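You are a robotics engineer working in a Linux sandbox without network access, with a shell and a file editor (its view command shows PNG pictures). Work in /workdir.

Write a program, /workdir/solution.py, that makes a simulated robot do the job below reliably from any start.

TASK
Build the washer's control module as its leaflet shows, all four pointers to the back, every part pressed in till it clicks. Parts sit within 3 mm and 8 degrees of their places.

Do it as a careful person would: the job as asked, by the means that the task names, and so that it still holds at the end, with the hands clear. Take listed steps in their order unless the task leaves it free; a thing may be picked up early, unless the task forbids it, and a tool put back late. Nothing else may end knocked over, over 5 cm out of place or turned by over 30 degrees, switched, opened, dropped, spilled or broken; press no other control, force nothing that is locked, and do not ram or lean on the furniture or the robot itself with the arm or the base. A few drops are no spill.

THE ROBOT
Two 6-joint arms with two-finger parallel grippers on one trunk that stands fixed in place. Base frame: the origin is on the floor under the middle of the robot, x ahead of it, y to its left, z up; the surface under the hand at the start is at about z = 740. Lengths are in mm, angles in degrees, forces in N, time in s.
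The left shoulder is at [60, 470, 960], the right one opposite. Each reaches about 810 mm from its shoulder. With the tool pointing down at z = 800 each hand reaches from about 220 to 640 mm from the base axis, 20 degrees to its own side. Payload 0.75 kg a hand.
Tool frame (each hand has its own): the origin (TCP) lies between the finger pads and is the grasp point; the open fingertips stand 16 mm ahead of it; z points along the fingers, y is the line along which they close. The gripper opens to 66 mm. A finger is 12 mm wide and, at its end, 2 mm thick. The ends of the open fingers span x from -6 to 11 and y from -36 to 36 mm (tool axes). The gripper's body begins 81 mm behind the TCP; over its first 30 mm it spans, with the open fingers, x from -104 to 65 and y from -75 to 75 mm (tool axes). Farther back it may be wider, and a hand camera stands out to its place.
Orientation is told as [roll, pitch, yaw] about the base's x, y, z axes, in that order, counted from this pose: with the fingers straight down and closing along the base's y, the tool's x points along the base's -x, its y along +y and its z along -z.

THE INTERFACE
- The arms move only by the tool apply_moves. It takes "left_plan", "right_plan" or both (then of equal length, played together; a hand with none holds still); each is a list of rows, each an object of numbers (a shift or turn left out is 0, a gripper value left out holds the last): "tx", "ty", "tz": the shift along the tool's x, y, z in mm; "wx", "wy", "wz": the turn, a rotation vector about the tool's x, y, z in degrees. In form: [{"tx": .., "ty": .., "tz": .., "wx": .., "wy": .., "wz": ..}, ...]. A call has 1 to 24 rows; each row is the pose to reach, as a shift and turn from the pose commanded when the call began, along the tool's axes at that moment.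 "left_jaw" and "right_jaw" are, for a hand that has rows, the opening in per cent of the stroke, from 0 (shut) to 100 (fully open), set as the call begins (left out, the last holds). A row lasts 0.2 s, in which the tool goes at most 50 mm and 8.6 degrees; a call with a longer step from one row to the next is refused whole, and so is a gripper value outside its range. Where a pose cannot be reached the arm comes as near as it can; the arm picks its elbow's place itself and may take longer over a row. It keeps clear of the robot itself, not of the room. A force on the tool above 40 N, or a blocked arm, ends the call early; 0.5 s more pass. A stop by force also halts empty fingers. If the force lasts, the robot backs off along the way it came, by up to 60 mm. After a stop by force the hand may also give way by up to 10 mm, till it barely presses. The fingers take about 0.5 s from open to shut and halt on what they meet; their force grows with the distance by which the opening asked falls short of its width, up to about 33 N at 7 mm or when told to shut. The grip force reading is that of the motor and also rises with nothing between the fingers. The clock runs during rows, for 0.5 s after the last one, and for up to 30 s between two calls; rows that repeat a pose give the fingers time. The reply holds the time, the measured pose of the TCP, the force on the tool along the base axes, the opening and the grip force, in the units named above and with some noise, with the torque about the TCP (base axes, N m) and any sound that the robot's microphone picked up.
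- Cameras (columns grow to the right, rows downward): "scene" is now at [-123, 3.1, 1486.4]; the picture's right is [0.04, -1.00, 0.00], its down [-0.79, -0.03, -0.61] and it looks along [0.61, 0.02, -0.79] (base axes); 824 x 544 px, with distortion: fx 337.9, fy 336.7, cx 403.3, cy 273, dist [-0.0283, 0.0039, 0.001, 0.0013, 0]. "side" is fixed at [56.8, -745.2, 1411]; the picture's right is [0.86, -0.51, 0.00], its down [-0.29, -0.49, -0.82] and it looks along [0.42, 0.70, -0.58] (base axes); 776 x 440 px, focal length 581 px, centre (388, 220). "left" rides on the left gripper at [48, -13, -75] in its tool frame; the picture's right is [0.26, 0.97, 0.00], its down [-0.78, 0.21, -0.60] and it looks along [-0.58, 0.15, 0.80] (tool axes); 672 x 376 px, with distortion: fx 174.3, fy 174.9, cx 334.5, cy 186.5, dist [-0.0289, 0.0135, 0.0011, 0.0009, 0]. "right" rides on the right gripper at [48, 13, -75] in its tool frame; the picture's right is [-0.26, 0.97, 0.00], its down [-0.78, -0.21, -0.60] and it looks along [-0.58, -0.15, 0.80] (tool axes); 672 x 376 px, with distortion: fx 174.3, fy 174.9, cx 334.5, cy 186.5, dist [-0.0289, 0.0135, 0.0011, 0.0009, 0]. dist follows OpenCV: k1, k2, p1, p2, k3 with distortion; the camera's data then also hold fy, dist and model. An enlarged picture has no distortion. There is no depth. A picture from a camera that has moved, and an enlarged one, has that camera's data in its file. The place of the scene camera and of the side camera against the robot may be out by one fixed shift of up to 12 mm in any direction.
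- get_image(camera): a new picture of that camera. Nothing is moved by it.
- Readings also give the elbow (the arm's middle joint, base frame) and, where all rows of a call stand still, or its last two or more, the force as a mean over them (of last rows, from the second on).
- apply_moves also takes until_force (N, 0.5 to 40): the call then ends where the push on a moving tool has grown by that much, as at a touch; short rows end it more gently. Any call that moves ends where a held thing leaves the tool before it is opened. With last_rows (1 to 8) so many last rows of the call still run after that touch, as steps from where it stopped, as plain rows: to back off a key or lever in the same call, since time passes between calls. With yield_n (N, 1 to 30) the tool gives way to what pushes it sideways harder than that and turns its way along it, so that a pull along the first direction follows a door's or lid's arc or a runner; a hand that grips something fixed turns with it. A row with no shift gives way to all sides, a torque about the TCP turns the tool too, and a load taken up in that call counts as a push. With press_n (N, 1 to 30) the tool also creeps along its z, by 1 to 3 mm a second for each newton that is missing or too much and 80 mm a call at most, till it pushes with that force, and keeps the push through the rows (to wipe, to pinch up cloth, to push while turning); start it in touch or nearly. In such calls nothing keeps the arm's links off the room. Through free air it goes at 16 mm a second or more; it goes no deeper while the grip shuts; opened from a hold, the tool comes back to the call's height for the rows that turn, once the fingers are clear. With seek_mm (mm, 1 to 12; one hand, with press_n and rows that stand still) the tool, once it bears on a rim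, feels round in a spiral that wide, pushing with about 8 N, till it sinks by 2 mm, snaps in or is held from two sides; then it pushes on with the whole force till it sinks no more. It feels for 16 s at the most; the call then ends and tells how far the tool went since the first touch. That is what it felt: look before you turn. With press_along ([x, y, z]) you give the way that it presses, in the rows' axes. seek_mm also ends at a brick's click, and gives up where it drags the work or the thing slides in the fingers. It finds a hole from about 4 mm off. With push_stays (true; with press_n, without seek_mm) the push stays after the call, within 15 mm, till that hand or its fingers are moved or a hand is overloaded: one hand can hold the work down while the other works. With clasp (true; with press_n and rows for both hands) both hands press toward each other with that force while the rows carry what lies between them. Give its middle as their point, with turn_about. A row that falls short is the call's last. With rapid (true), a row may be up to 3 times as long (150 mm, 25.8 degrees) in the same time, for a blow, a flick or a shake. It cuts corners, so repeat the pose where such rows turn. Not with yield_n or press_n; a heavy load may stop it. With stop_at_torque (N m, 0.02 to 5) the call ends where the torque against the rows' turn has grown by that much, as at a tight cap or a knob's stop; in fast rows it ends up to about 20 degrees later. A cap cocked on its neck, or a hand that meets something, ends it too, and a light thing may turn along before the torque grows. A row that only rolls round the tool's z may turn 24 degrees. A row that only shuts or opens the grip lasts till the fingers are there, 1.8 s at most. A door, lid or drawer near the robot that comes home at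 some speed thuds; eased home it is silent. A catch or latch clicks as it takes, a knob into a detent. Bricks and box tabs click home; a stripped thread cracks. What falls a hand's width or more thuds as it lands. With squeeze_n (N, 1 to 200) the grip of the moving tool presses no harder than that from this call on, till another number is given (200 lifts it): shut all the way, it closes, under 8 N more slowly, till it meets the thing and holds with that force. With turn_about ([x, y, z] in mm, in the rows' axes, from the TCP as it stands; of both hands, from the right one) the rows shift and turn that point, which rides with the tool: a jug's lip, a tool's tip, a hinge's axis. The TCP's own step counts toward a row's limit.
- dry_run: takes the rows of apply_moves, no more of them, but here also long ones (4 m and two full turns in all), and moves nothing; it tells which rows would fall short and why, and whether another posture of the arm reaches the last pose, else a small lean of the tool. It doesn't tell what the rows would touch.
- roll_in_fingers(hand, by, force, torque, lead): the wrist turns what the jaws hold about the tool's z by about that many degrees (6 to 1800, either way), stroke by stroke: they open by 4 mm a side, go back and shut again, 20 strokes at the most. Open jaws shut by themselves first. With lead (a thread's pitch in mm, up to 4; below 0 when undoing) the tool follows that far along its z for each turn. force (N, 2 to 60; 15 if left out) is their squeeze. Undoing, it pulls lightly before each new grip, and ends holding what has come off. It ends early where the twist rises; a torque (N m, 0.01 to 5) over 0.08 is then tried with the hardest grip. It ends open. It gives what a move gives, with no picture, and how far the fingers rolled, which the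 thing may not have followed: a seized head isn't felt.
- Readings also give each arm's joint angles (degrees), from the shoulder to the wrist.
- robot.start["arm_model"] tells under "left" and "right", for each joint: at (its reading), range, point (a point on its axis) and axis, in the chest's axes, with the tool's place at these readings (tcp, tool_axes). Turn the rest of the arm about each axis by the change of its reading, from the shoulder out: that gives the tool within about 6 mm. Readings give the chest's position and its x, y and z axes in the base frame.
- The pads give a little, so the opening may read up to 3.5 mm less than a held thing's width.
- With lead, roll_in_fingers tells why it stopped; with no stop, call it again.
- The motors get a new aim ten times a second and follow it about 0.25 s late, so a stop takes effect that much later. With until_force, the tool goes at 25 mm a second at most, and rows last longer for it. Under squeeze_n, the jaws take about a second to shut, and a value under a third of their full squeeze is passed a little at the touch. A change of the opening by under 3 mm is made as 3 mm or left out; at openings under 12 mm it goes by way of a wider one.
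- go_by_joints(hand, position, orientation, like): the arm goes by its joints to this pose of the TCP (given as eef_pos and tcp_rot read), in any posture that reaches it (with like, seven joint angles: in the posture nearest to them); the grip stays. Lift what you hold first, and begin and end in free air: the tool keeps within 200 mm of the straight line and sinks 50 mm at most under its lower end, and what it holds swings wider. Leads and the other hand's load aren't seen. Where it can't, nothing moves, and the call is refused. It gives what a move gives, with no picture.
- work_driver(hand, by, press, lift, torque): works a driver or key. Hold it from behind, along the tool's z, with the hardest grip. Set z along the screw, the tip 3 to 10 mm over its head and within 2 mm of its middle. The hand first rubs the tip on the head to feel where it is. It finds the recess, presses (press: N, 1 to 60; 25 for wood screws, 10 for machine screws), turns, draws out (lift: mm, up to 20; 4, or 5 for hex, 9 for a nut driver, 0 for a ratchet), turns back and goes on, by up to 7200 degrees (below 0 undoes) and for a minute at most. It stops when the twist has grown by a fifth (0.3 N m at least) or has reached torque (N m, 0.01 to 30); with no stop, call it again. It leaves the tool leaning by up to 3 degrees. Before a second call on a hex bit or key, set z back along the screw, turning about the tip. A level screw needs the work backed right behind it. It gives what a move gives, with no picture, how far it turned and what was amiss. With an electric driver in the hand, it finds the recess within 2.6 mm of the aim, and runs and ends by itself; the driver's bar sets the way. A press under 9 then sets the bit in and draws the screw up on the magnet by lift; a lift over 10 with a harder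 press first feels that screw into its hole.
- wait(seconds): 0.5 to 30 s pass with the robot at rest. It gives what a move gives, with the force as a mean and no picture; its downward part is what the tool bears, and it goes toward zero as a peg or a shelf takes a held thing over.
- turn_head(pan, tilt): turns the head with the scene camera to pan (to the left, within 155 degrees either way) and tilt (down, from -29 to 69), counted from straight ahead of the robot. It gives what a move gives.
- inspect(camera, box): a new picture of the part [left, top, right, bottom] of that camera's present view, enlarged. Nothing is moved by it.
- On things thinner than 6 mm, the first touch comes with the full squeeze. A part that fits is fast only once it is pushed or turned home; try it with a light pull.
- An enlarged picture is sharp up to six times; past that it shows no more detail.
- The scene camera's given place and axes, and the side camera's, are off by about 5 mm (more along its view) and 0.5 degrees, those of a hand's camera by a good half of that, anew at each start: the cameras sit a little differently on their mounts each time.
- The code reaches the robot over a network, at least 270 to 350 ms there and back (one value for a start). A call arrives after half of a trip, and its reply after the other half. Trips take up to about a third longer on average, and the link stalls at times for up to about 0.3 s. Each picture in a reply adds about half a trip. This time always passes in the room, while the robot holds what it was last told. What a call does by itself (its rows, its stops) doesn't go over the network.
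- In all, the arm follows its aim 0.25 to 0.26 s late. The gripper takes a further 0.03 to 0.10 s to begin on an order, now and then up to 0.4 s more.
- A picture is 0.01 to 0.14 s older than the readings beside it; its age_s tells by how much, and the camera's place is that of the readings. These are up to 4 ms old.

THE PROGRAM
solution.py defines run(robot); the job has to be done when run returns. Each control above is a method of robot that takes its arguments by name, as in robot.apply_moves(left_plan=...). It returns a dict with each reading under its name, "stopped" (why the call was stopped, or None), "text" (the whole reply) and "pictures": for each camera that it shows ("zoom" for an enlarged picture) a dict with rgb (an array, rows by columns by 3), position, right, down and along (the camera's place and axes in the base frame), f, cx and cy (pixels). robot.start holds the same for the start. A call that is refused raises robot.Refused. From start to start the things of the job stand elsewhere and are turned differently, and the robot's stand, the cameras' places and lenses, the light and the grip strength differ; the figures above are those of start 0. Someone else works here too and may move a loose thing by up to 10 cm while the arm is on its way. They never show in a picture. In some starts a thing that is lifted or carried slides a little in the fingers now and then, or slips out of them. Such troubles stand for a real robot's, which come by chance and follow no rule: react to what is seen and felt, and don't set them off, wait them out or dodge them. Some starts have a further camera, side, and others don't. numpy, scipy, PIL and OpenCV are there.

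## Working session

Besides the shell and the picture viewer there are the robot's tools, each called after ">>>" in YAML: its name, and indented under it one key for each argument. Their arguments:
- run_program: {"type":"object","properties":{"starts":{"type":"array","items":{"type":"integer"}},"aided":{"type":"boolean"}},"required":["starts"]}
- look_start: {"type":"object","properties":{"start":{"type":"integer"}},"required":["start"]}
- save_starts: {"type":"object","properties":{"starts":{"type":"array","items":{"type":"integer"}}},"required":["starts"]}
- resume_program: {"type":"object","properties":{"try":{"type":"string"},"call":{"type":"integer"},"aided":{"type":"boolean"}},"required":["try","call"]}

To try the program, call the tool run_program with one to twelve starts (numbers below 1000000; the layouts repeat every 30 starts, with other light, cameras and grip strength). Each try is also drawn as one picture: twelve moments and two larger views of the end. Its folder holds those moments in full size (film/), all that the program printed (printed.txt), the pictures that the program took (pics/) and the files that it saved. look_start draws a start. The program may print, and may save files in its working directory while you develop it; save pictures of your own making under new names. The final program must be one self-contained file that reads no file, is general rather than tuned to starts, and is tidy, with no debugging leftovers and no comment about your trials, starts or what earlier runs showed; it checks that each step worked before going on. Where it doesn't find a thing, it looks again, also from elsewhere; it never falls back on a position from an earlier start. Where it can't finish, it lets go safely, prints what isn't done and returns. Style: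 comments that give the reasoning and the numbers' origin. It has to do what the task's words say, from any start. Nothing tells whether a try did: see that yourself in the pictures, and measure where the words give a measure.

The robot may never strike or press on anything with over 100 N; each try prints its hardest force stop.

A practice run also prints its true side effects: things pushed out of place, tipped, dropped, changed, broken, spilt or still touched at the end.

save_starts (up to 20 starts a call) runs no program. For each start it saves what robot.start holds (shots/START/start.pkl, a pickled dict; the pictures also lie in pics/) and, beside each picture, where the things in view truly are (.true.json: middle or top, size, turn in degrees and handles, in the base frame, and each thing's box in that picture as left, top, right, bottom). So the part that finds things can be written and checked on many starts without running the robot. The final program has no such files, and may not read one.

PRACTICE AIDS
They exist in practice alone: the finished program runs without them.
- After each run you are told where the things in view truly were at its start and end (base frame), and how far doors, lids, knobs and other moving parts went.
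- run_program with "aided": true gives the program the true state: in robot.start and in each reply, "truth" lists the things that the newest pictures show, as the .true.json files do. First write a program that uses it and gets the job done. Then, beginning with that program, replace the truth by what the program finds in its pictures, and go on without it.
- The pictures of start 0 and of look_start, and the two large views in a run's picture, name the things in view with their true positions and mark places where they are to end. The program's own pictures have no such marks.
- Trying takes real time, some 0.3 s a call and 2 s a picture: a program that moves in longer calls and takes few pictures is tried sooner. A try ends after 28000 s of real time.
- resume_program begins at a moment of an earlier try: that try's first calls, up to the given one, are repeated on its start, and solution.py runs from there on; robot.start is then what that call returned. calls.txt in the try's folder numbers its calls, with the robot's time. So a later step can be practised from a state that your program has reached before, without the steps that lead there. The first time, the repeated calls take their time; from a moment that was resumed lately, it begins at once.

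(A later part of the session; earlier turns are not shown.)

>>> run_program:
  starts: [50,51,52,53,54,55,56,57,58,59]

```text
start 50: the program ran to its end; ended at 1962 s after 943 calls; force stops 0; side effects: none; picture: runs/035_start50/film.png
truly, at the start (base frame, mm): nylon clip middle [324.0, -18.0, 758.0], turned 13.0 degrees; nylon clip middle [490.0, -130.0, 758.0], turned -124.0 degrees; main circuit board middle [556.0, 250.0, 773.0], turned -90.0 degrees; knob circuit board middle [556.0, -210.0, 772.0], turned -90.0 degrees; black relay middle [325.0, -82.0, 759.0], turned 131.0 degrees; blue relay middle [618.0, 86.0, 759.0], turned 4.0 degrees; blue relay middle [376.0, -65.0, 759.0], turned -65.0 degrees; black relay middle [348.0, 354.0, 759.0], turned 65.0 degrees; jumper plug middle [505.0, 282.0, 757.0], turned -10.0 degrees; plug-in fuse middle [340.0, 401.0, 745.0], turned 79.0 degrees; cycle dial middle [324.0, -246.0, 760.0], turned 155.0 degrees; option knob middle [427.0, -145.0, 760.0], turned -173.0 degrees; option knob middle [432.0, -215.0, 760.0], turned -122.0 degrees; option knob middle [613.0, -200.0, 760.0], turned -77.0 degrees; display module middle [383.0, 129.0, 761.0], turned 31.0 degrees; green key middle [370.0, -296.0, 757.0], turned -16.0 degrees
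truly, at the end (base frame, mm): nylon clip middle [427.0, -64.0, 772.0], turned -89.0 degrees; nylon clip middle [422.0, 60.0, 773.0], turned -89.0 degrees; main circuit board middle [461.0, -1.0, 777.0], turned -88.0 degrees; knob circuit board middle [387.0, -3.0, 776.0], turned -88.0 degrees; black relay middle [468.0, -58.0, 784.0], turned 91.0 degrees; blue relay middle [468.0, -30.0, 784.0], turned 91.0 degrees; blue relay middle [466.0, 30.0, 783.0], turned 94.0 degrees; black relay middle [465.0, 58.0, 784.0], turned 91.0 degrees; jumper plug middle [444.0, 77.0, 781.0], turned 91.0 degrees; plug-in fuse middle [478.0, -78.0, 782.0], turned 91.0 degrees; cycle dial middle [387.0, 53.0, 783.0], turned -88.0 degrees; option knob middle [402.0, -47.0, 783.0], turned -88.0 degrees; option knob middle [401.0, -19.0, 783.0], turned -87.0 degrees; option knob middle [403.0, -75.0, 783.0], turned -85.0 degrees; display module middle [389.0, 12.0, 780.0], turned -88.0 degrees; green key middle [374.0, -20.0, 778.0], turned 93.0 degrees
Clicked in: main board, knob board.
Looking again: a clip is not where it was.
Clicked in: clip, clip.
Clicked in: blue relay, blue relay, black relay, black relay.
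Clicked in: jumper, fuse.
Looking again: the fingers missed the green key.
Clicked in: green key, yellow key, blue key, display.
Clicked in: knob, knob, knob, dial.
The module is built: all 18 parts were heard to click in.

start 51: the program ran to its end; ended at 2078 s after 991 calls; force stops 0; side effects: none; picture: runs/035_start51/film.png
truly, at the start (base frame, mm): nylon clip middle [388.0, 32.0, 758.0], turned 86.0 degrees; nylon clip middle [484.0, -197.0, 758.0], turned -53.0 degrees; main circuit board middle [556.0, 250.0, 773.0], turned -90.0 degrees; knob circuit board middle [556.0, -210.0, 772.0], turned -90.0 degrees; black relay middle [344.0, -76.0, 759.0], turned 166.0 degrees; blue relay middle [429.0, 167.0, 759.0], turned -170.0 degrees; blue relay middle [378.0, 159.0, 759.0], turned -41.0 degrees; black relay middle [498.0, 286.0, 759.0], turned 178.0 degrees; jumper plug middle [357.0, 62.0, 757.0], turned -171.0 degrees; plug-in fuse middle [347.0, -32.0, 756.0], turned -170.0 degrees; cycle dial middle [477.0, -306.0, 760.0], turned 151.0 degrees; option knob middle [396.0, -33.0, 760.0], turned 47.0 degrees; option knob middle [387.0, -362.0, 749.0], turned -56.0 degrees; option knob middle [369.0, -184.0, 760.0], turned -12.0 degrees; display module middle [326.0, 12.0, 761.0], turned 170.0 degrees; green key middle [409.0, -220.0, 757.0], turned 78.0 degrees
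truly, at the end (base frame, mm): nylon clip middle [441.0, -65.0, 772.0], turned 93.0 degrees; nylon clip middle [436.0, 59.0, 772.0], turned -89.0 degrees; main circuit board middle [476.0, -1.0, 777.0], turned -87.0 degrees; knob circuit board middle [402.0, -4.0, 776.0], turned -88.0 degrees; black relay middle [484.0, -59.0, 784.0], turned 94.0 degrees; blue relay middle [482.0, -31.0, 784.0], turned 92.0 degrees; blue relay middle [480.0, 29.0, 784.0], turned 92.0 degrees; black relay middle [478.0, 57.0, 784.0], turned 92.0 degrees; jumper plug middle [458.0, 76.0, 780.0], turned 91.0 degrees; plug-in fuse middle [493.0, -78.0, 782.0], turned 92.0 degrees; cycle dial middle [402.0, 52.0, 783.0], turned -88.0 degrees; option knob middle [417.0, -48.0, 783.0], turned -86.0 degrees; option knob middle [418.0, -76.0, 783.0], turned -82.0 degrees; option knob middle [415.0, -20.0, 783.0], turned -88.0 degrees; display module middle [403.0, 12.0, 781.0], turned 93.0 degrees; green key middle [388.0, -21.0, 779.0], turned 92.0 degrees
Clicked in: main board, knob board.
Clicked in: clip, clip.
Clicked in: blue relay, blue relay, black relay, black relay.
Clicked in: jumper, fuse.
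Clicked in: green key, yellow key, blue key, display.
Looking again: the fingers missed the knob.
Clicked in: knob, knob, knob, dial.
The module is built: all 18 parts were heard to click in.

start 52: the program ran to its end; ended at 2334 s after 1084 calls; force stops 0; side effects: none; picture: runs/035_start52/film.png
truly, at the start (base frame, mm): nylon clip middle [653.0, -168.0, 747.0], turned -66.0 degrees; nylon clip middle [492.0, -372.0, 758.0], turned 116.0 degrees; main circuit board middle [556.0, 200.0, 773.0], turned -90.0 degrees; knob circuit board middle [556.0, -260.0, 772.0], turned -90.0 degrees; black relay middle [658.0, 101.0, 754.0], turned 58.0 degrees; blue relay middle [631.0, 140.0, 755.0], turned 44.0 degrees; blue relay middle [308.0, -140.0, 759.0], turned 105.0 degrees; black relay middle [374.0, 162.0, 759.0], turned -15.0 degrees; jumper plug middle [378.0, 281.0, 757.0], turned -116.0 degrees; plug-in fuse middle [641.0, 177.0, 745.0], turned -49.0 degrees; cycle dial middle [326.0, -332.0, 760.0], turned 125.0 degrees; option knob middle [412.0, -141.0, 760.0], turned -72.0 degrees; option knob middle [319.0, -251.0, 760.0], turned -80.0 degrees; option knob middle [348.0, -42.0, 760.0], turned 117.0 degrees; display module middle [633.0, 59.0, 754.0], turned 146.0 degrees; green key middle [465.0, -300.0, 757.0], turned -107.0 degrees
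truly, at the end (base frame, mm): nylon clip middle [437.0, -104.0, 773.0], turned 88.0 degrees; nylon clip middle [436.0, 20.0, 772.0], turned -91.0 degrees; main circuit board middle [474.0, -42.0, 777.0], turned -90.0 degrees; knob circuit board middle [400.0, -42.0, 776.0], turned -90.0 degrees; black relay middle [480.0, -100.0, 784.0], turned -88.0 degrees; blue relay middle [480.0, -72.0, 784.0], turned 91.0 degrees; blue relay middle [480.0, -12.0, 784.0], turned 91.0 degrees; black relay middle [479.0, 16.0, 783.0], turned 89.0 degrees; jumper plug middle [459.0, 36.0, 781.0], turned 90.0 degrees; plug-in fuse middle [488.0, -120.0, 782.0], turned -90.0 degrees; cycle dial middle [402.0, 14.0, 783.0], turned -90.0 degrees; option knob middle [413.0, -86.0, 783.0], turned -90.0 degrees; option knob middle [413.0, -58.0, 783.0], turned -90.0 degrees; option knob middle [413.0, -114.0, 783.0], turned -90.0 degrees; display module middle [402.0, -26.0, 780.0], turned 91.0 degrees; green key middle [386.0, -58.0, 778.0], turned 92.0 degrees
Looking again: the left arm was stopped: stopped in row 6 (left hand): the held thing left the tool; the commanded pose is now the measured one.
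Clicked in: main board, knob board.
Clicked in: clip, clip.
Clicked in: blue relay, blue relay, black relay, black relay.
Clicked in: jumper, fuse.
Looking again: the fingers missed the green key.
Clicked in: green key, yellow key, blue key, display.
Clicked in: knob, knob, knob, dial.
The module is built: all 18 parts were heard to click in.

start 53: the program ran to its end; ended at 2202 s after 1029 calls; force stops 0; side effects: none; picture: runs/035_start53/film.png
truly, at the start (base frame, mm): nylon clip middle [492.0, -219.0, 758.0], turned 25.0 degrees; nylon clip middle [382.0, -181.0, 758.0], turned 128.0 degrees; main circuit board middle [606.0, 300.0, 773.0], turned -90.0 degrees; knob circuit board middle [606.0, -160.0, 772.0], turned -90.0 degrees; black relay middle [501.0, 410.0, 759.0], turned -168.0 degrees; blue relay middle [360.0, 213.0, 759.0], turned 15.0 degrees; blue relay middle [471.0, 125.0, 759.0], turned -16.0 degrees; black relay middle [542.0, 280.0, 759.0], turned -168.0 degrees; jumper plug middle [416.0, 244.0, 757.0], turned 102.0 degrees; plug-in fuse middle [468.0, 28.0, 756.0], turned -120.0 degrees; cycle dial middle [387.0, -90.0, 760.0], turned -78.0 degrees; option knob middle [438.0, -260.0, 760.0], turned -31.0 degrees; option knob middle [387.0, -227.0, 760.0], turned -81.0 degrees; option knob middle [366.0, 0.0, 760.0], turned -25.0 degrees; display module middle [683.0, 94.0, 751.0], turned -92.0 degrees; green key middle [364.0, -136.0, 757.0], turned -13.0 degrees
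truly, at the end (base frame, mm): nylon clip middle [453.0, 47.0, 772.0], turned -90.0 degrees; nylon clip middle [452.0, 171.0, 772.0], turned 91.0 degrees; main circuit board middle [490.0, 109.0, 777.0], turned -89.0 degrees; knob circuit board middle [416.0, 109.0, 776.0], turned -89.0 degrees; black relay middle [496.0, 51.0, 784.0], turned 90.0 degrees; blue relay middle [496.0, 80.0, 784.0], turned 91.0 degrees; blue relay middle [495.0, 139.0, 783.0], turned 91.0 degrees; black relay middle [495.0, 167.0, 784.0], turned 90.0 degrees; jumper plug middle [475.0, 187.0, 780.0], turned 91.0 degrees; plug-in fuse middle [505.0, 32.0, 782.0], turned 90.0 degrees; cycle dial middle [417.0, 165.0, 783.0], turned -89.0 degrees; option knob middle [430.0, 37.0, 783.0], turned -88.0 degrees; option knob middle [429.0, 93.0, 783.0], turned -90.0 degrees; option knob middle [429.0, 65.0, 783.0], turned -88.0 degrees; display module middle [417.0, 125.0, 780.0], turned 92.0 degrees; green key middle [402.0, 92.0, 779.0], turned 91.0 degrees
Clicked in: main board, knob board.
Looking again: the right arm was stopped: stopped in row 5 (right hand): the held thing left the tool; the commanded pose is now the measured one.
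Looking again: the fingers missed the clip.
Clicked in: clip, clip.
Clicked in: blue relay, blue relay, black relay, black relay.
Clicked in: jumper, fuse.
Clicked in: green key, yellow key, blue key, display.
Clicked in: knob, knob, knob, dial.
The module is built: all 18 parts were heard to click in.

start 54: the program ran to its end; ended at 2446 s after 1120 calls; force stops 0; side effects: none; picture: runs/035_start54/film.png
truly, at the start (base frame, mm): nylon clip middle [418.0, -39.0, 758.0], turned -82.0 degrees; nylon clip middle [382.0, -9.0, 758.0], turned -2.0 degrees; main circuit board middle [556.0, 300.0, 773.0], turned -90.0 degrees; knob circuit board middle [556.0, -160.0, 772.0], turned -90.0 degrees; black relay middle [413.0, 170.0, 759.0], turned 55.0 degrees; blue relay middle [326.0, 400.0, 759.0], turned -101.0 degrees; blue relay middle [499.0, 243.0, 759.0], turned 86.0 degrees; black relay middle [329.0, 234.0, 759.0], turned 28.0 degrees; jumper plug middle [420.0, 21.0, 757.0], turned 178.0 degrees; plug-in fuse middle [329.0, 285.0, 756.0], turned -128.0 degrees; cycle dial middle [469.0, -196.0, 760.0], turned 91.0 degrees; option knob middle [374.0, 102.0, 760.0], turned 173.0 degrees; option knob middle [312.0, -123.0, 760.0], turned 108.0 degrees; option knob middle [329.0, 10.0, 760.0], turned 65.0 degrees; display module middle [420.0, 247.0, 761.0], turned 95.0 degrees; green key middle [318.0, 60.0, 757.0], turned -56.0 degrees
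truly, at the end (base frame, mm): nylon clip middle [431.0, 50.0, 772.0], turned -93.0 degrees; nylon clip middle [436.0, 174.0, 772.0], turned 89.0 degrees; main circuit board middle [471.0, 111.0, 777.0], turned -92.0 degrees; knob circuit board middle [397.0, 113.0, 776.0], turned -92.0 degrees; black relay middle [478.0, 169.0, 783.0], turned 87.0 degrees; blue relay middle [476.0, 81.0, 783.0], turned 88.0 degrees; blue relay middle [477.0, 141.0, 783.0], turned 88.0 degrees; black relay middle [474.0, 53.0, 784.0], turned 87.0 degrees; jumper plug middle [459.0, 190.0, 781.0], turned 88.0 degrees; plug-in fuse middle [482.0, 33.0, 781.0], turned 88.0 degrees; cycle dial middle [401.0, 169.0, 783.0], turned -92.0 degrees; option knob middle [409.0, 97.0, 783.0], turned -91.0 degrees; option knob middle [407.0, 41.0, 783.0], turned -92.0 degrees; option knob middle [408.0, 69.0, 783.0], turned -91.0 degrees; display module middle [399.0, 129.0, 781.0], turned 88.0 degrees; green key middle [382.0, 98.0, 778.0], turned 88.0 degrees
Clicked in: main board, knob board.
Looking again: the left arm fell short.
Clicked in: clip, clip.
Clicked in: blue relay, blue relay, black relay, black relay.
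Clicked in: jumper, fuse.
Clicked in: green key, yellow key, blue key, display.
Clicked in: knob, knob, knob, dial.
The module is built: all 18 parts were heard to click in.

start 55: the program ran to its end; ended at 2407 s after 1117 calls; force stops 0; side effects: none; picture: runs/035_start55/film.png
truly, at the start (base frame, mm): nylon clip middle [391.0, -49.0, 758.0], turned -59.0 degrees; nylon clip middle [374.0, -133.0, 758.0], turned 116.0 degrees; main circuit board middle [606.0, 150.0, 773.0], turned -90.0 degrees; knob circuit board middle [606.0, -310.0, 772.0], turned -90.0 degrees; black relay middle [419.0, 154.0, 759.0], turned 76.0 degrees; blue relay middle [399.0, 205.0, 759.0], turned 50.0 degrees; blue relay middle [523.0, 262.0, 759.0], turned -112.0 degrees; black relay middle [413.0, 257.0, 759.0], turned 144.0 degrees; jumper plug middle [552.0, 178.0, 757.0], turned 55.0 degrees; plug-in fuse middle [417.0, -82.0, 756.0], turned 94.0 degrees; cycle dial middle [375.0, -332.0, 760.0], turned 9.0 degrees; option knob middle [422.0, -221.0, 760.0], turned -10.0 degrees; option knob middle [456.0, -175.0, 760.0], turned 53.0 degrees; option knob middle [693.0, -104.0, 750.0], turned 105.0 degrees; display module middle [454.0, 45.0, 761.0], turned -86.0 degrees; green key middle [457.0, -90.0, 757.0], turned -11.0 degrees
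truly, at the end (base frame, mm): nylon clip middle [431.0, -110.0, 772.0], turned -90.0 degrees; nylon clip middle [428.0, 14.0, 773.0], turned -90.0 degrees; main circuit board middle [466.0, -47.0, 777.0], turned -89.0 degrees; knob circuit board middle [392.0, -49.0, 776.0], turned -89.0 degrees; black relay middle [470.0, 11.0, 784.0], turned 90.0 degrees; blue relay middle [471.0, -17.0, 784.0], turned 91.0 degrees; blue relay middle [473.0, -77.0, 783.0], turned 92.0 degrees; black relay middle [473.0, -105.0, 784.0], turned 92.0 degrees; jumper plug middle [450.0, 30.0, 781.0], turned 91.0 degrees; plug-in fuse middle [482.0, -125.0, 782.0], turned 91.0 degrees; cycle dial middle [393.0, 7.0, 783.0], turned -89.0 degrees; option knob middle [406.0, -65.0, 783.0], turned -90.0 degrees; option knob middle [406.0, -93.0, 783.0], turned -89.0 degrees; option knob middle [407.0, -121.0, 783.0], turned -88.0 degrees; display module middle [394.0, -33.0, 780.0], turned -89.0 degrees; green key middle [378.0, -65.0, 779.0], turned 91.0 degrees
Looking again: a blue key is not where it was.
Clicked in: main board, knob board.
Clicked in: clip, clip.
Clicked in: blue relay, blue relay, black relay, black relay.
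Clicked in: jumper, fuse.
Clicked in: green key, yellow key, blue key, display.
Clicked in: knob, knob, knob, dial.
The module is built: all 18 parts were heard to click in.

start 56: the program ran to its end; ended at 1919 s after 927 calls; force stops 0; side effects: none; picture: runs/035_start56/film.png
truly, at the start (base frame, mm): nylon clip middle [325.0, -247.0, 758.0], turned 147.0 degrees; nylon clip middle [329.0, -127.0, 758.0], turned 32.0 degrees; main circuit board middle [556.0, 200.0, 773.0], turned -90.0 degrees; knob circuit board middle [556.0, -260.0, 772.0], turned -90.0 degrees; black relay middle [350.0, 316.0, 759.0], turned 88.0 degrees; blue relay middle [318.0, 284.0, 759.0], turned 87.0 degrees; blue relay middle [320.0, 145.0, 759.0], turned 53.0 degrees; black relay middle [380.0, 61.0, 759.0], turned 77.0 degrees; jumper plug middle [367.0, 168.0, 757.0], turned 65.0 degrees; plug-in fuse middle [509.0, 194.0, 756.0], turned -114.0 degrees; cycle dial middle [328.0, -336.0, 760.0], turned 56.0 degrees; option knob middle [476.0, -236.0, 760.0], turned -109.0 degrees; option knob middle [394.0, -134.0, 760.0], turned -60.0 degrees; option knob middle [354.0, 6.0, 760.0], turned 76.0 degrees; display module middle [429.0, 183.0, 761.0], turned 99.0 degrees; green key middle [323.0, -201.0, 757.0], turned 111.0 degrees
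truly, at the end (base frame, mm): nylon clip middle [421.0, -65.0, 772.0], turned -90.0 degrees; nylon clip middle [418.0, 59.0, 772.0], turned -90.0 degrees; main circuit board middle [456.0, -2.0, 777.0], turned -89.0 degrees; knob circuit board middle [382.0, -4.0, 776.0], turned -89.0 degrees; black relay middle [463.0, -60.0, 784.0], turned 90.0 degrees; blue relay middle [461.0, 28.0, 784.0], turned 92.0 degrees; blue relay middle [462.0, -32.0, 784.0], turned 91.0 degrees; black relay middle [461.0, 56.0, 784.0], turned 89.0 degrees; jumper plug middle [440.0, 75.0, 781.0], turned 90.0 degrees; plug-in fuse middle [472.0, -80.0, 782.0], turned 91.0 degrees; cycle dial middle [383.0, 52.0, 783.0], turned -91.0 degrees; option knob middle [397.0, -76.0, 783.0], turned -89.0 degrees; option knob middle [396.0, -20.0, 783.0], turned -89.0 degrees; option knob middle [396.0, -48.0, 783.0], turned -89.0 degrees; display module middle [384.0, 12.0, 780.0], turned -88.0 degrees; green key middle [368.0, -20.0, 779.0], turned 91.0 degrees
Clicked in: main board, knob board.
Clicked in: clip, clip.
Clicked in: blue relay, blue relay, black relay, black relay.
Clicked in: jumper, fuse.
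Clicked in: green key, yellow key, blue key, display.
Clicked in: knob, knob, knob, dial.
The module is built: all 18 parts were heard to click in.

start 57: the program ran to its end; ended at 4432 s after 2123 calls; force stops 0; side effects: none; picture: runs/035_start57/film.png
truly, at the start (base frame, mm): nylon clip middle [382.0, 8.0, 751.0], turned 170.0 degrees; nylon clip middle [435.0, 114.0, 758.0], turned -41.0 degrees; main circuit board middle [656.0, 350.0, 773.0], turned -90.0 degrees; knob circuit board middle [656.0, -110.0, 772.0], turned -90.0 degrees; black relay middle [411.0, 240.0, 759.0], turned -55.0 degrees; blue relay middle [486.0, 204.0, 759.0], turned 28.0 degrees; blue relay middle [445.0, 453.0, 759.0], turned 166.0 degrees; black relay middle [462.0, 394.0, 759.0], turned 47.0 degrees; jumper plug middle [707.0, 397.0, 757.0], turned 79.0 degrees; plug-in fuse middle [736.0, 261.0, 745.0], turned 88.0 degrees; cycle dial middle [486.0, 58.0, 760.0], turned -113.0 degrees; option knob middle [457.0, -56.0, 760.0], turned 44.0 degrees; option knob middle [412.0, -211.0, 760.0], turned 101.0 degrees; option knob middle [604.0, -261.0, 749.0], turned -162.0 degrees; display module middle [523.0, 456.0, 761.0], turned -71.0 degrees; green key middle [715.0, -169.0, 757.0], turned 92.0 degrees
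truly, at the end (base frame, mm): nylon clip middle [484.0, 63.0, 772.0], turned -89.0 degrees; nylon clip middle [479.0, 187.0, 772.0], turned -88.0 degrees; main circuit board middle [518.0, 127.0, 777.0], turned -88.0 degrees; knob circuit board middle [445.0, 124.0, 776.0], turned -88.0 degrees; black relay middle [526.0, 68.0, 784.0], turned 91.0 degrees; blue relay middle [526.0, 97.0, 783.0], turned 91.0 degrees; blue relay middle [523.0, 156.0, 784.0], turned 91.0 degrees; black relay middle [523.0, 185.0, 784.0], turned 91.0 degrees; jumper plug middle [502.0, 204.0, 780.0], turned 91.0 degrees; plug-in fuse middle [446.0, 405.0, 756.0], turned 94.0 degrees; cycle dial middle [465.0, 299.0, 760.0], turned 90.0 degrees; option knob middle [457.0, -56.0, 760.0], turned 44.0 degrees; option knob middle [412.0, -211.0, 760.0], turned 101.0 degrees; option knob middle [604.0, -261.0, 749.0], turned -162.0 degrees; display module middle [523.0, 456.0, 761.0], turned -71.0 degrees; green key middle [715.0, -169.0, 757.0], turned 92.0 degrees
Clicked in: main board, knob board.
Looking again: the housing is not where it was.
Looking again: the clip is no longer in its seat.
Clicked in: clip, clip.
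Clicked in: blue relay, blue relay, black relay, black relay.
Not clicked into place: fuse, green key, yellow key, blue key, display, knob, knob, knob, dial.

start 58: the program ran to its end; ended at 2486 s after 1142 calls; force stops 0; side effects: none; picture: runs/035_start58/film.png
truly, at the start (base frame, mm): nylon clip middle [391.0, -267.0, 758.0], turned -95.0 degrees; nylon clip middle [326.0, -192.0, 758.0], turned -146.0 degrees; main circuit board middle [556.0, 300.0, 773.0], turned -90.0 degrees; knob circuit board middle [556.0, -160.0, 772.0], turned -90.0 degrees; black relay middle [409.0, 303.0, 759.0], turned -21.0 degrees; blue relay middle [330.0, 279.0, 759.0], turned 35.0 degrees; blue relay middle [317.0, 51.0, 759.0], turned -49.0 degrees; black relay middle [337.0, 138.0, 759.0], turned -71.0 degrees; jumper plug middle [366.0, -6.0, 757.0], turned -58.0 degrees; plug-in fuse middle [374.0, 150.0, 756.0], turned -114.0 degrees; cycle dial middle [491.0, -123.0, 760.0], turned 151.0 degrees; option knob middle [328.0, -59.0, 760.0], turned -94.0 degrees; option knob middle [631.0, 62.0, 750.0], turned 90.0 degrees; option knob middle [384.0, -50.0, 760.0], turned -125.0 degrees; display module middle [347.0, 370.0, 761.0], turned 107.0 degrees; green key middle [411.0, 22.0, 757.0], turned 149.0 degrees
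truly, at the end (base frame, mm): nylon clip middle [468.0, 50.0, 772.0], turned -93.0 degrees; nylon clip middle [470.0, 174.0, 772.0], turned 91.0 degrees; main circuit board middle [506.0, 111.0, 777.0], turned -91.0 degrees; knob circuit board middle [432.0, 112.0, 776.0], turned -91.0 degrees; black relay middle [512.0, 169.0, 783.0], turned 89.0 degrees; blue relay middle [512.0, 141.0, 784.0], turned 90.0 degrees; blue relay middle [511.0, 81.0, 784.0], turned 88.0 degrees; black relay middle [510.0, 53.0, 784.0], turned 89.0 degrees; jumper plug middle [493.0, 189.0, 781.0], turned 89.0 degrees; plug-in fuse middle [519.0, 33.0, 782.0], turned 88.0 degrees; cycle dial middle [435.0, 168.0, 783.0], turned -90.0 degrees; option knob middle [444.0, 68.0, 783.0], turned -91.0 degrees; option knob middle [444.0, 40.0, 783.0], turned -91.0 degrees; option knob middle [445.0, 96.0, 783.0], turned -95.0 degrees; display module middle [434.0, 128.0, 781.0], turned 89.0 degrees; green key middle [418.0, 96.0, 779.0], turned 90.0 degrees
Clicked in: main board, knob board.
Looking again: the fingers missed the clip.
Clicked in: clip, clip.
Clicked in: blue relay, blue relay, black relay, black relay.
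Clicked in: jumper, fuse.
Looking again: the blue key does not stand in its seat as it should.
Clicked in: green key, yellow key, blue key, display.
Looking again: the fingers missed the knob.
Clicked in: knob, knob, knob, dial.
The module is built: all 18 parts were heard to click in.

start 59: the program ran to its end; ended at 2158 s after 979 calls; force stops 0; side effects: none; picture: runs/035_start59/film.png
truly, at the start (base frame, mm): nylon clip middle [370.0, -255.0, 758.0], turned 81.0 degrees; nylon clip middle [477.0, -231.0, 758.0], turned 162.0 degrees; main circuit board middle [556.0, 300.0, 773.0], turned -90.0 degrees; knob circuit board middle [556.0, -160.0, 772.0], turned -90.0 degrees; black relay middle [337.0, 35.0, 759.0], turned -59.0 degrees; blue relay middle [470.0, 355.0, 759.0], turned 130.0 degrees; blue relay middle [317.0, 366.0, 759.0], turned 161.0 degrees; black relay middle [407.0, 247.0, 759.0], turned 142.0 degrees; jumper plug middle [313.0, 270.0, 757.0], turned -134.0 degrees; plug-in fuse middle [355.0, 148.0, 756.0], turned -19.0 degrees; cycle dial middle [323.0, -90.0, 760.0], turned 144.0 degrees; option knob middle [366.0, -151.0, 760.0], turned -136.0 degrees; option knob middle [636.0, 131.0, 750.0], turned 75.0 degrees; option knob middle [317.0, -151.0, 760.0], turned -34.0 degrees; display module middle [397.0, 84.0, 761.0], turned -160.0 degrees; green key middle [354.0, -29.0, 757.0], turned -137.0 degrees
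truly, at the end (base frame, mm): nylon clip middle [452.0, 174.0, 773.0], turned 90.0 degrees; nylon clip middle [449.0, 50.0, 772.0], turned -92.0 degrees; main circuit board middle [488.0, 111.0, 777.0], turned -91.0 degrees; knob circuit board middle [414.0, 113.0, 776.0], turned -91.0 degrees; black relay middle [495.0, 169.0, 783.0], turned 88.0 degrees; blue relay middle [492.0, 81.0, 784.0], turned 89.0 degrees; blue relay middle [494.0, 141.0, 783.0], turned 88.0 degrees; black relay middle [492.0, 53.0, 783.0], turned 87.0 degrees; jumper plug middle [475.0, 190.0, 781.0], turned 89.0 degrees; plug-in fuse middle [500.0, 33.0, 782.0], turned 88.0 degrees; cycle dial middle [417.0, 169.0, 783.0], turned -91.0 degrees; option knob middle [426.0, 97.0, 783.0], turned -90.0 degrees; option knob middle [425.0, 41.0, 783.0], turned -90.0 degrees; option knob middle [426.0, 69.0, 783.0], turned -88.0 degrees; display module middle [416.0, 129.0, 780.0], turned 89.0 degrees; green key middle [399.0, 97.0, 779.0], turned 90.0 degrees
Clicked in: main board, knob board.
Clicked in: clip, clip.
Clicked in: blue relay, blue relay, black relay, black relay.
Clicked in: jumper, fuse.
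Clicked in: green key, yellow key, blue key, display.
Clicked in: knob, knob, knob, dial.
The module is built: all 18 parts were heard to click in.
```

```bash
cd /workdir; cmp solution.py tmp/final_034.py && echo same; ls runs/035_start57 runs/035_start57/film; python - <<'E'
import cv2
print(cv2.imread('/workdir/runs/035_start57/film.png').shape)
E
```

```text
same
runs/035_start57:
calls.txt
film
film.png
pics
printed.txt
solution.py

runs/035_start57/film:
00_0s.png
01_102s.png
02_181s.png
03_391s.png
04_752s.png
05_1153s.png
06_1430s.png
07_1953s.png
08_2673s.png
09_3465s.png
10_3842s.png
11_4432s.png
(1000, 1280, 3)
```

View /workdir/runs/035_start57/film.png

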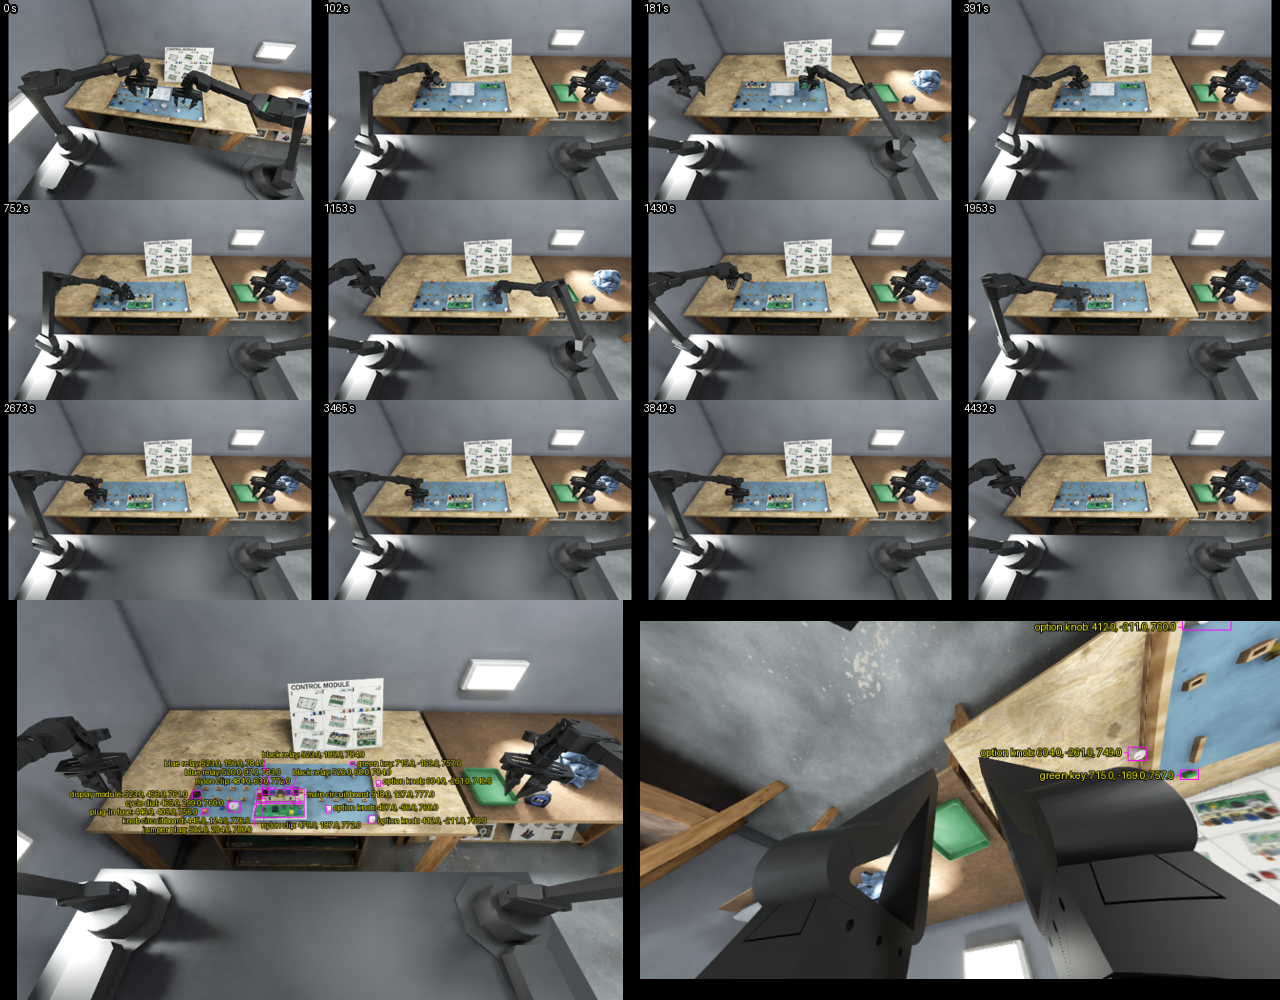

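```bash
cd /workdir; cat > tmp/chk.py <<'E'
import sys,re,numpy as np
# lines: start | truth-at-end text
W={'nylon clip':[(-37,62),(-37,-62)],'blue relay':[(6,30),(6,-30)],'black relay':[(6,58),(6,-58)],'jumper plug':[(-14,78)],'plug-in fuse':[(14,-78)],'knob circuit board':[(-74,0)],'green key':[(-88,-16)],'display module':[(-72,16)],'option knob':[(-61,-16),(-61,-44),(-61,-72)],'cycle dial':[(-72,56)]}
Z={'nylon clip':772.3,'blue relay':783.6,'black relay':783.6,'jumper plug':780.6,'plug-in fuse':781.9,'knob circuit board':776,'green key':778.5,'display module':780.4,'option knob':783,'cycle dial':783}
for line in open(sys.argv[1]):
    n,txt=line.split('|'); L=[(a.strip(),np.array(eval(b)),float(c)) for a,b,c in re.findall(r'([a-z\- ]+) (\[[^\]]*\]) (-?\d+)',txt)]
    _,m,yaw=[l for l in L if l[0]=='main circuit board'][0]; kb=[l for l in L if l[0]=='knob circuit board'][0]; a=np.radians((yaw+kb[2])/2+90); R=np.array([[np.cos(a),np.sin(a)],[-np.sin(a),np.cos(a)]])
    d=[min(np.linalg.norm(R@(p-m)[:2]-w) for w in W[k]) for k,p,t in L if k in W]; z=[abs(p[2]-Z[k]) for k,p,t in L if k in W]
    t=[abs((t-kb[2]+180)%360-180) if k in('option knob','cycle dial') else abs((t-yaw+90)%180-90) for k,p,t in L if k in W]
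    print(n,len(d),'max off %.1f mm, height %.1f mm, turn %.0f deg'%(max(d),max(z),max(t)))
E
cat > tmp/e035.txt <<'E'
50|nylon clip [427,-64,772] -89;nylon clip [422,60,773] -89;main circuit board [461,-1,777] -88;knob circuit board [387,-3,776] -88;black relay [468,-58,784] 91;blue relay [468,-30,784] 91;blue relay [466,30,783] 94;black relay [465,58,784] 91;jumper plug [444,77,781] 91;plug-in fuse [478,-78,782] 91;cycle dial [387,53,783] -88;option knob [402,-47,783] -88;option knob [401,-19,783] -87;option knob [403,-75,783] -85;display module [389,12,780] -88;green key [374,-20,778] 93
51|nylon clip [441,-65,772] 93;nylon clip [436,59,772] -89;main circuit board [476,-1,777] -87;knob circuit board [402,-4,776] -88;black relay [484,-59,784] 94;blue relay [482,-31,784] 92;blue relay [480,29,784] 92;black relay [478,57,784] 92;jumper plug [458,76,780] 91;plug-in fuse [493,-78,782] 92;cycle dial [402,52,783] -88;option knob [417,-48,783] -86;option knob [418,-76,783] -82;option knob [415,-20,783] -88;display module [403,12,781] 93;green key [388,-21,779] 92
52|nylon clip [437,-104,773] 88;nylon clip [436,20,772] -91;main circuit board [474,-42,777] -90;knob circuit board [400,-42,776] -90;black relay [480,-100,784] -88;blue relay [480,-72,784] 91;blue relay [480,-12,784] 91;black relay [479,16,783] 89;jumper plug [459,36,781] 90;plug-in fuse [488,-120,782] -90;cycle dial [402,14,783] -90;option knob [413,-86,783] -90;option knob [413,-58,783] -90;option knob [413,-114,783] -90;display module [402,-26,780] 91;green key [386,-58,778] 92
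53|nylon clip [453,47,772] -90;nylon clip [452,171,772] 91;main circuit board [490,109,777] -89;knob circuit board [416,109,776] -89;black relay [496,51,784] 90;blue relay [496,80,784] 91;blue relay [495,139,783] 91;black relay [495,167,784] 90;jumper plug [475,187,780] 91;plug-in fuse [505,32,782] 90;cycle dial [417,165,783] -89;option knob [430,37,783] -88;option knob [429,93,783] -90;option knob [429,65,783] -88;display module [417,125,780] 92;green key [402,92,779] 91
54|nylon clip [431,50,772] -93;nylon clip [436,174,772] 89;main circuit board [471,111,777] -92;knob circuit board [397,113,776] -92;black relay [478,169,783] 87;blue relay [476,81,783] 88;blue relay [477,141,783] 88;black relay [474,53,784] 87;jumper plug [459,190,781] 88;plug-in fuse [482,33,781] 88;cycle dial [401,169,783] -92;option knob [409,97,783] -91;option knob [407,41,783] -92;option knob [408,69,783] -91;display module [399,129,781] 88;green key [382,98,778] 88
55|nylon clip [431,-110,772] -90;nylon clip [428,14,773] -90;main circuit board [466,-47,777] -89;knob circuit board [392,-49,776] -89;black relay [470,11,784] 90;blue relay [471,-17,784] 91;blue relay [473,-77,783] 92;black relay [473,-105,784] 92;jumper plug [450,30,781] 91;plug-in fuse [482,-125,782] 91;cycle dial [393,7,783] -89;option knob [406,-65,783] -90;option knob [406,-93,783] -89;option knob [407,-121,783] -88;display module [394,-33,780] -89;green key [378,-65,779] 91
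56|nylon clip [421,-65,772] -90;nylon clip [418,59,772] -90;main circuit board [456,-2,777] -89;knob circuit board [382,-4,776] -89;black relay [463,-60,784] 90;blue relay [461,28,784] 92;blue relay [462,-32,784] 91;black relay [461,56,784] 89;jumper plug [440,75,781] 90;plug-in fuse [472,-80,782] 91;cycle dial [383,52,783] -91;option knob [397,-76,783] -89;option knob [396,-20,783] -89;option knob [396,-48,783] -89;display module [384,12,780] -88;green key [368,-20,779] 91
58|nylon clip [468,50,772] -93;nylon clip [470,174,772] 91;main circuit board [506,111,777] -91;knob circuit board [432,112,776] -91;black relay [512,169,783] 89;blue relay [512,141,784] 90;blue relay [511,81,784] 88;black relay [510,53,784] 89;jumper plug [493,189,781] 89;plug-in fuse [519,33,782] 88;cycle dial [435,168,783] -90;option knob [444,68,783] -91;option knob [444,40,783] -91;option knob [445,96,783] -95;display module [434,128,781] 89;green key [418,96,779] 90
59|nylon clip [452,174,773] 90;nylon clip [449,50,772] -92;main circuit board [488,111,777] -91;knob circuit board [414,113,776] -91;black relay [495,169,783] 88;blue relay [492,81,784] 89;blue relay [494,141,783] 88;black relay [492,53,783] 87;jumper plug [475,190,781] 89;plug-in fuse [500,33,782] 88;cycle dial [417,169,783] -91;option knob [426,97,783] -90;option knob [425,41,783] -90;option knob [426,69,783] -88;display module [416,129,780] 89;green key [399,97,779] 90
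E
python tmp/chk.py tmp/e035.txt
cat > tmp/ends.py <<'E'
import sys,glob,cv2,numpy as np
ims=[]
for r in sys.argv[1:]:
    f=sorted(glob.glob('/workdir/runs/%s/film/*.png'%r))[-1]; im=cv2.imread(f)
    hsv=cv2.cvtColor(im,cv2.COLOR_BGR2HSV); m=((hsv[...,0]>55)&(hsv[...,0]<85)&(hsv[...,1]>110)).astype(np.uint8); m[:150]=0; m[:,440:]=0; m[:,:200]=0
    m=cv2.morphologyEx(m,cv2.MORPH_CLOSE,np.ones((9,9),np.uint8)); n,_,st,c=cv2.connectedComponentsWithStats(m); k=1+st[1:,4].argmax(); x,y=c[k].astype(int)
    t=cv2.resize(im[y-42:y+22,x-52:x+52],None,fx=4.5,fy=4.5,interpolation=cv2.INTER_CUBIC); cv2.putText(t,r[-2:],(5,25),0,0.9,(0,255,255),2); ims.append(t)
while len(ims)%3: ims.append(ims[0]*0)
cv2.imwrite('/workdir/tmp/o.png',np.vstack([np.hstack(ims[i:i+3]) for i in range(0,len(ims),3)]))
E
python tmp/ends.py 035_start5{0,1,2,3,4,5,6,8,9}
```

```text
50 15 max off 1.3 mm, height 0.7 mm, turn 3 deg
51 15 max off 1.5 mm, height 0.6 mm, turn 6 deg
52 15 max off 1.0 mm, height 0.7 mm, turn 2 deg
53 15 max off 1.5 mm, height 0.6 mm, turn 1 deg
54 15 max off 1.1 mm, height 0.9 mm, turn 1 deg
55 15 max off 1.2 mm, height 0.7 mm, turn 1 deg
56 15 max off 1.2 mm, height 0.5 mm, turn 2 deg
58 15 max off 1.0 mm, height 0.6 mm, turn 4 deg
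59 15 max off 1.5 mm, height 0.7 mm, turn 3 deg
```

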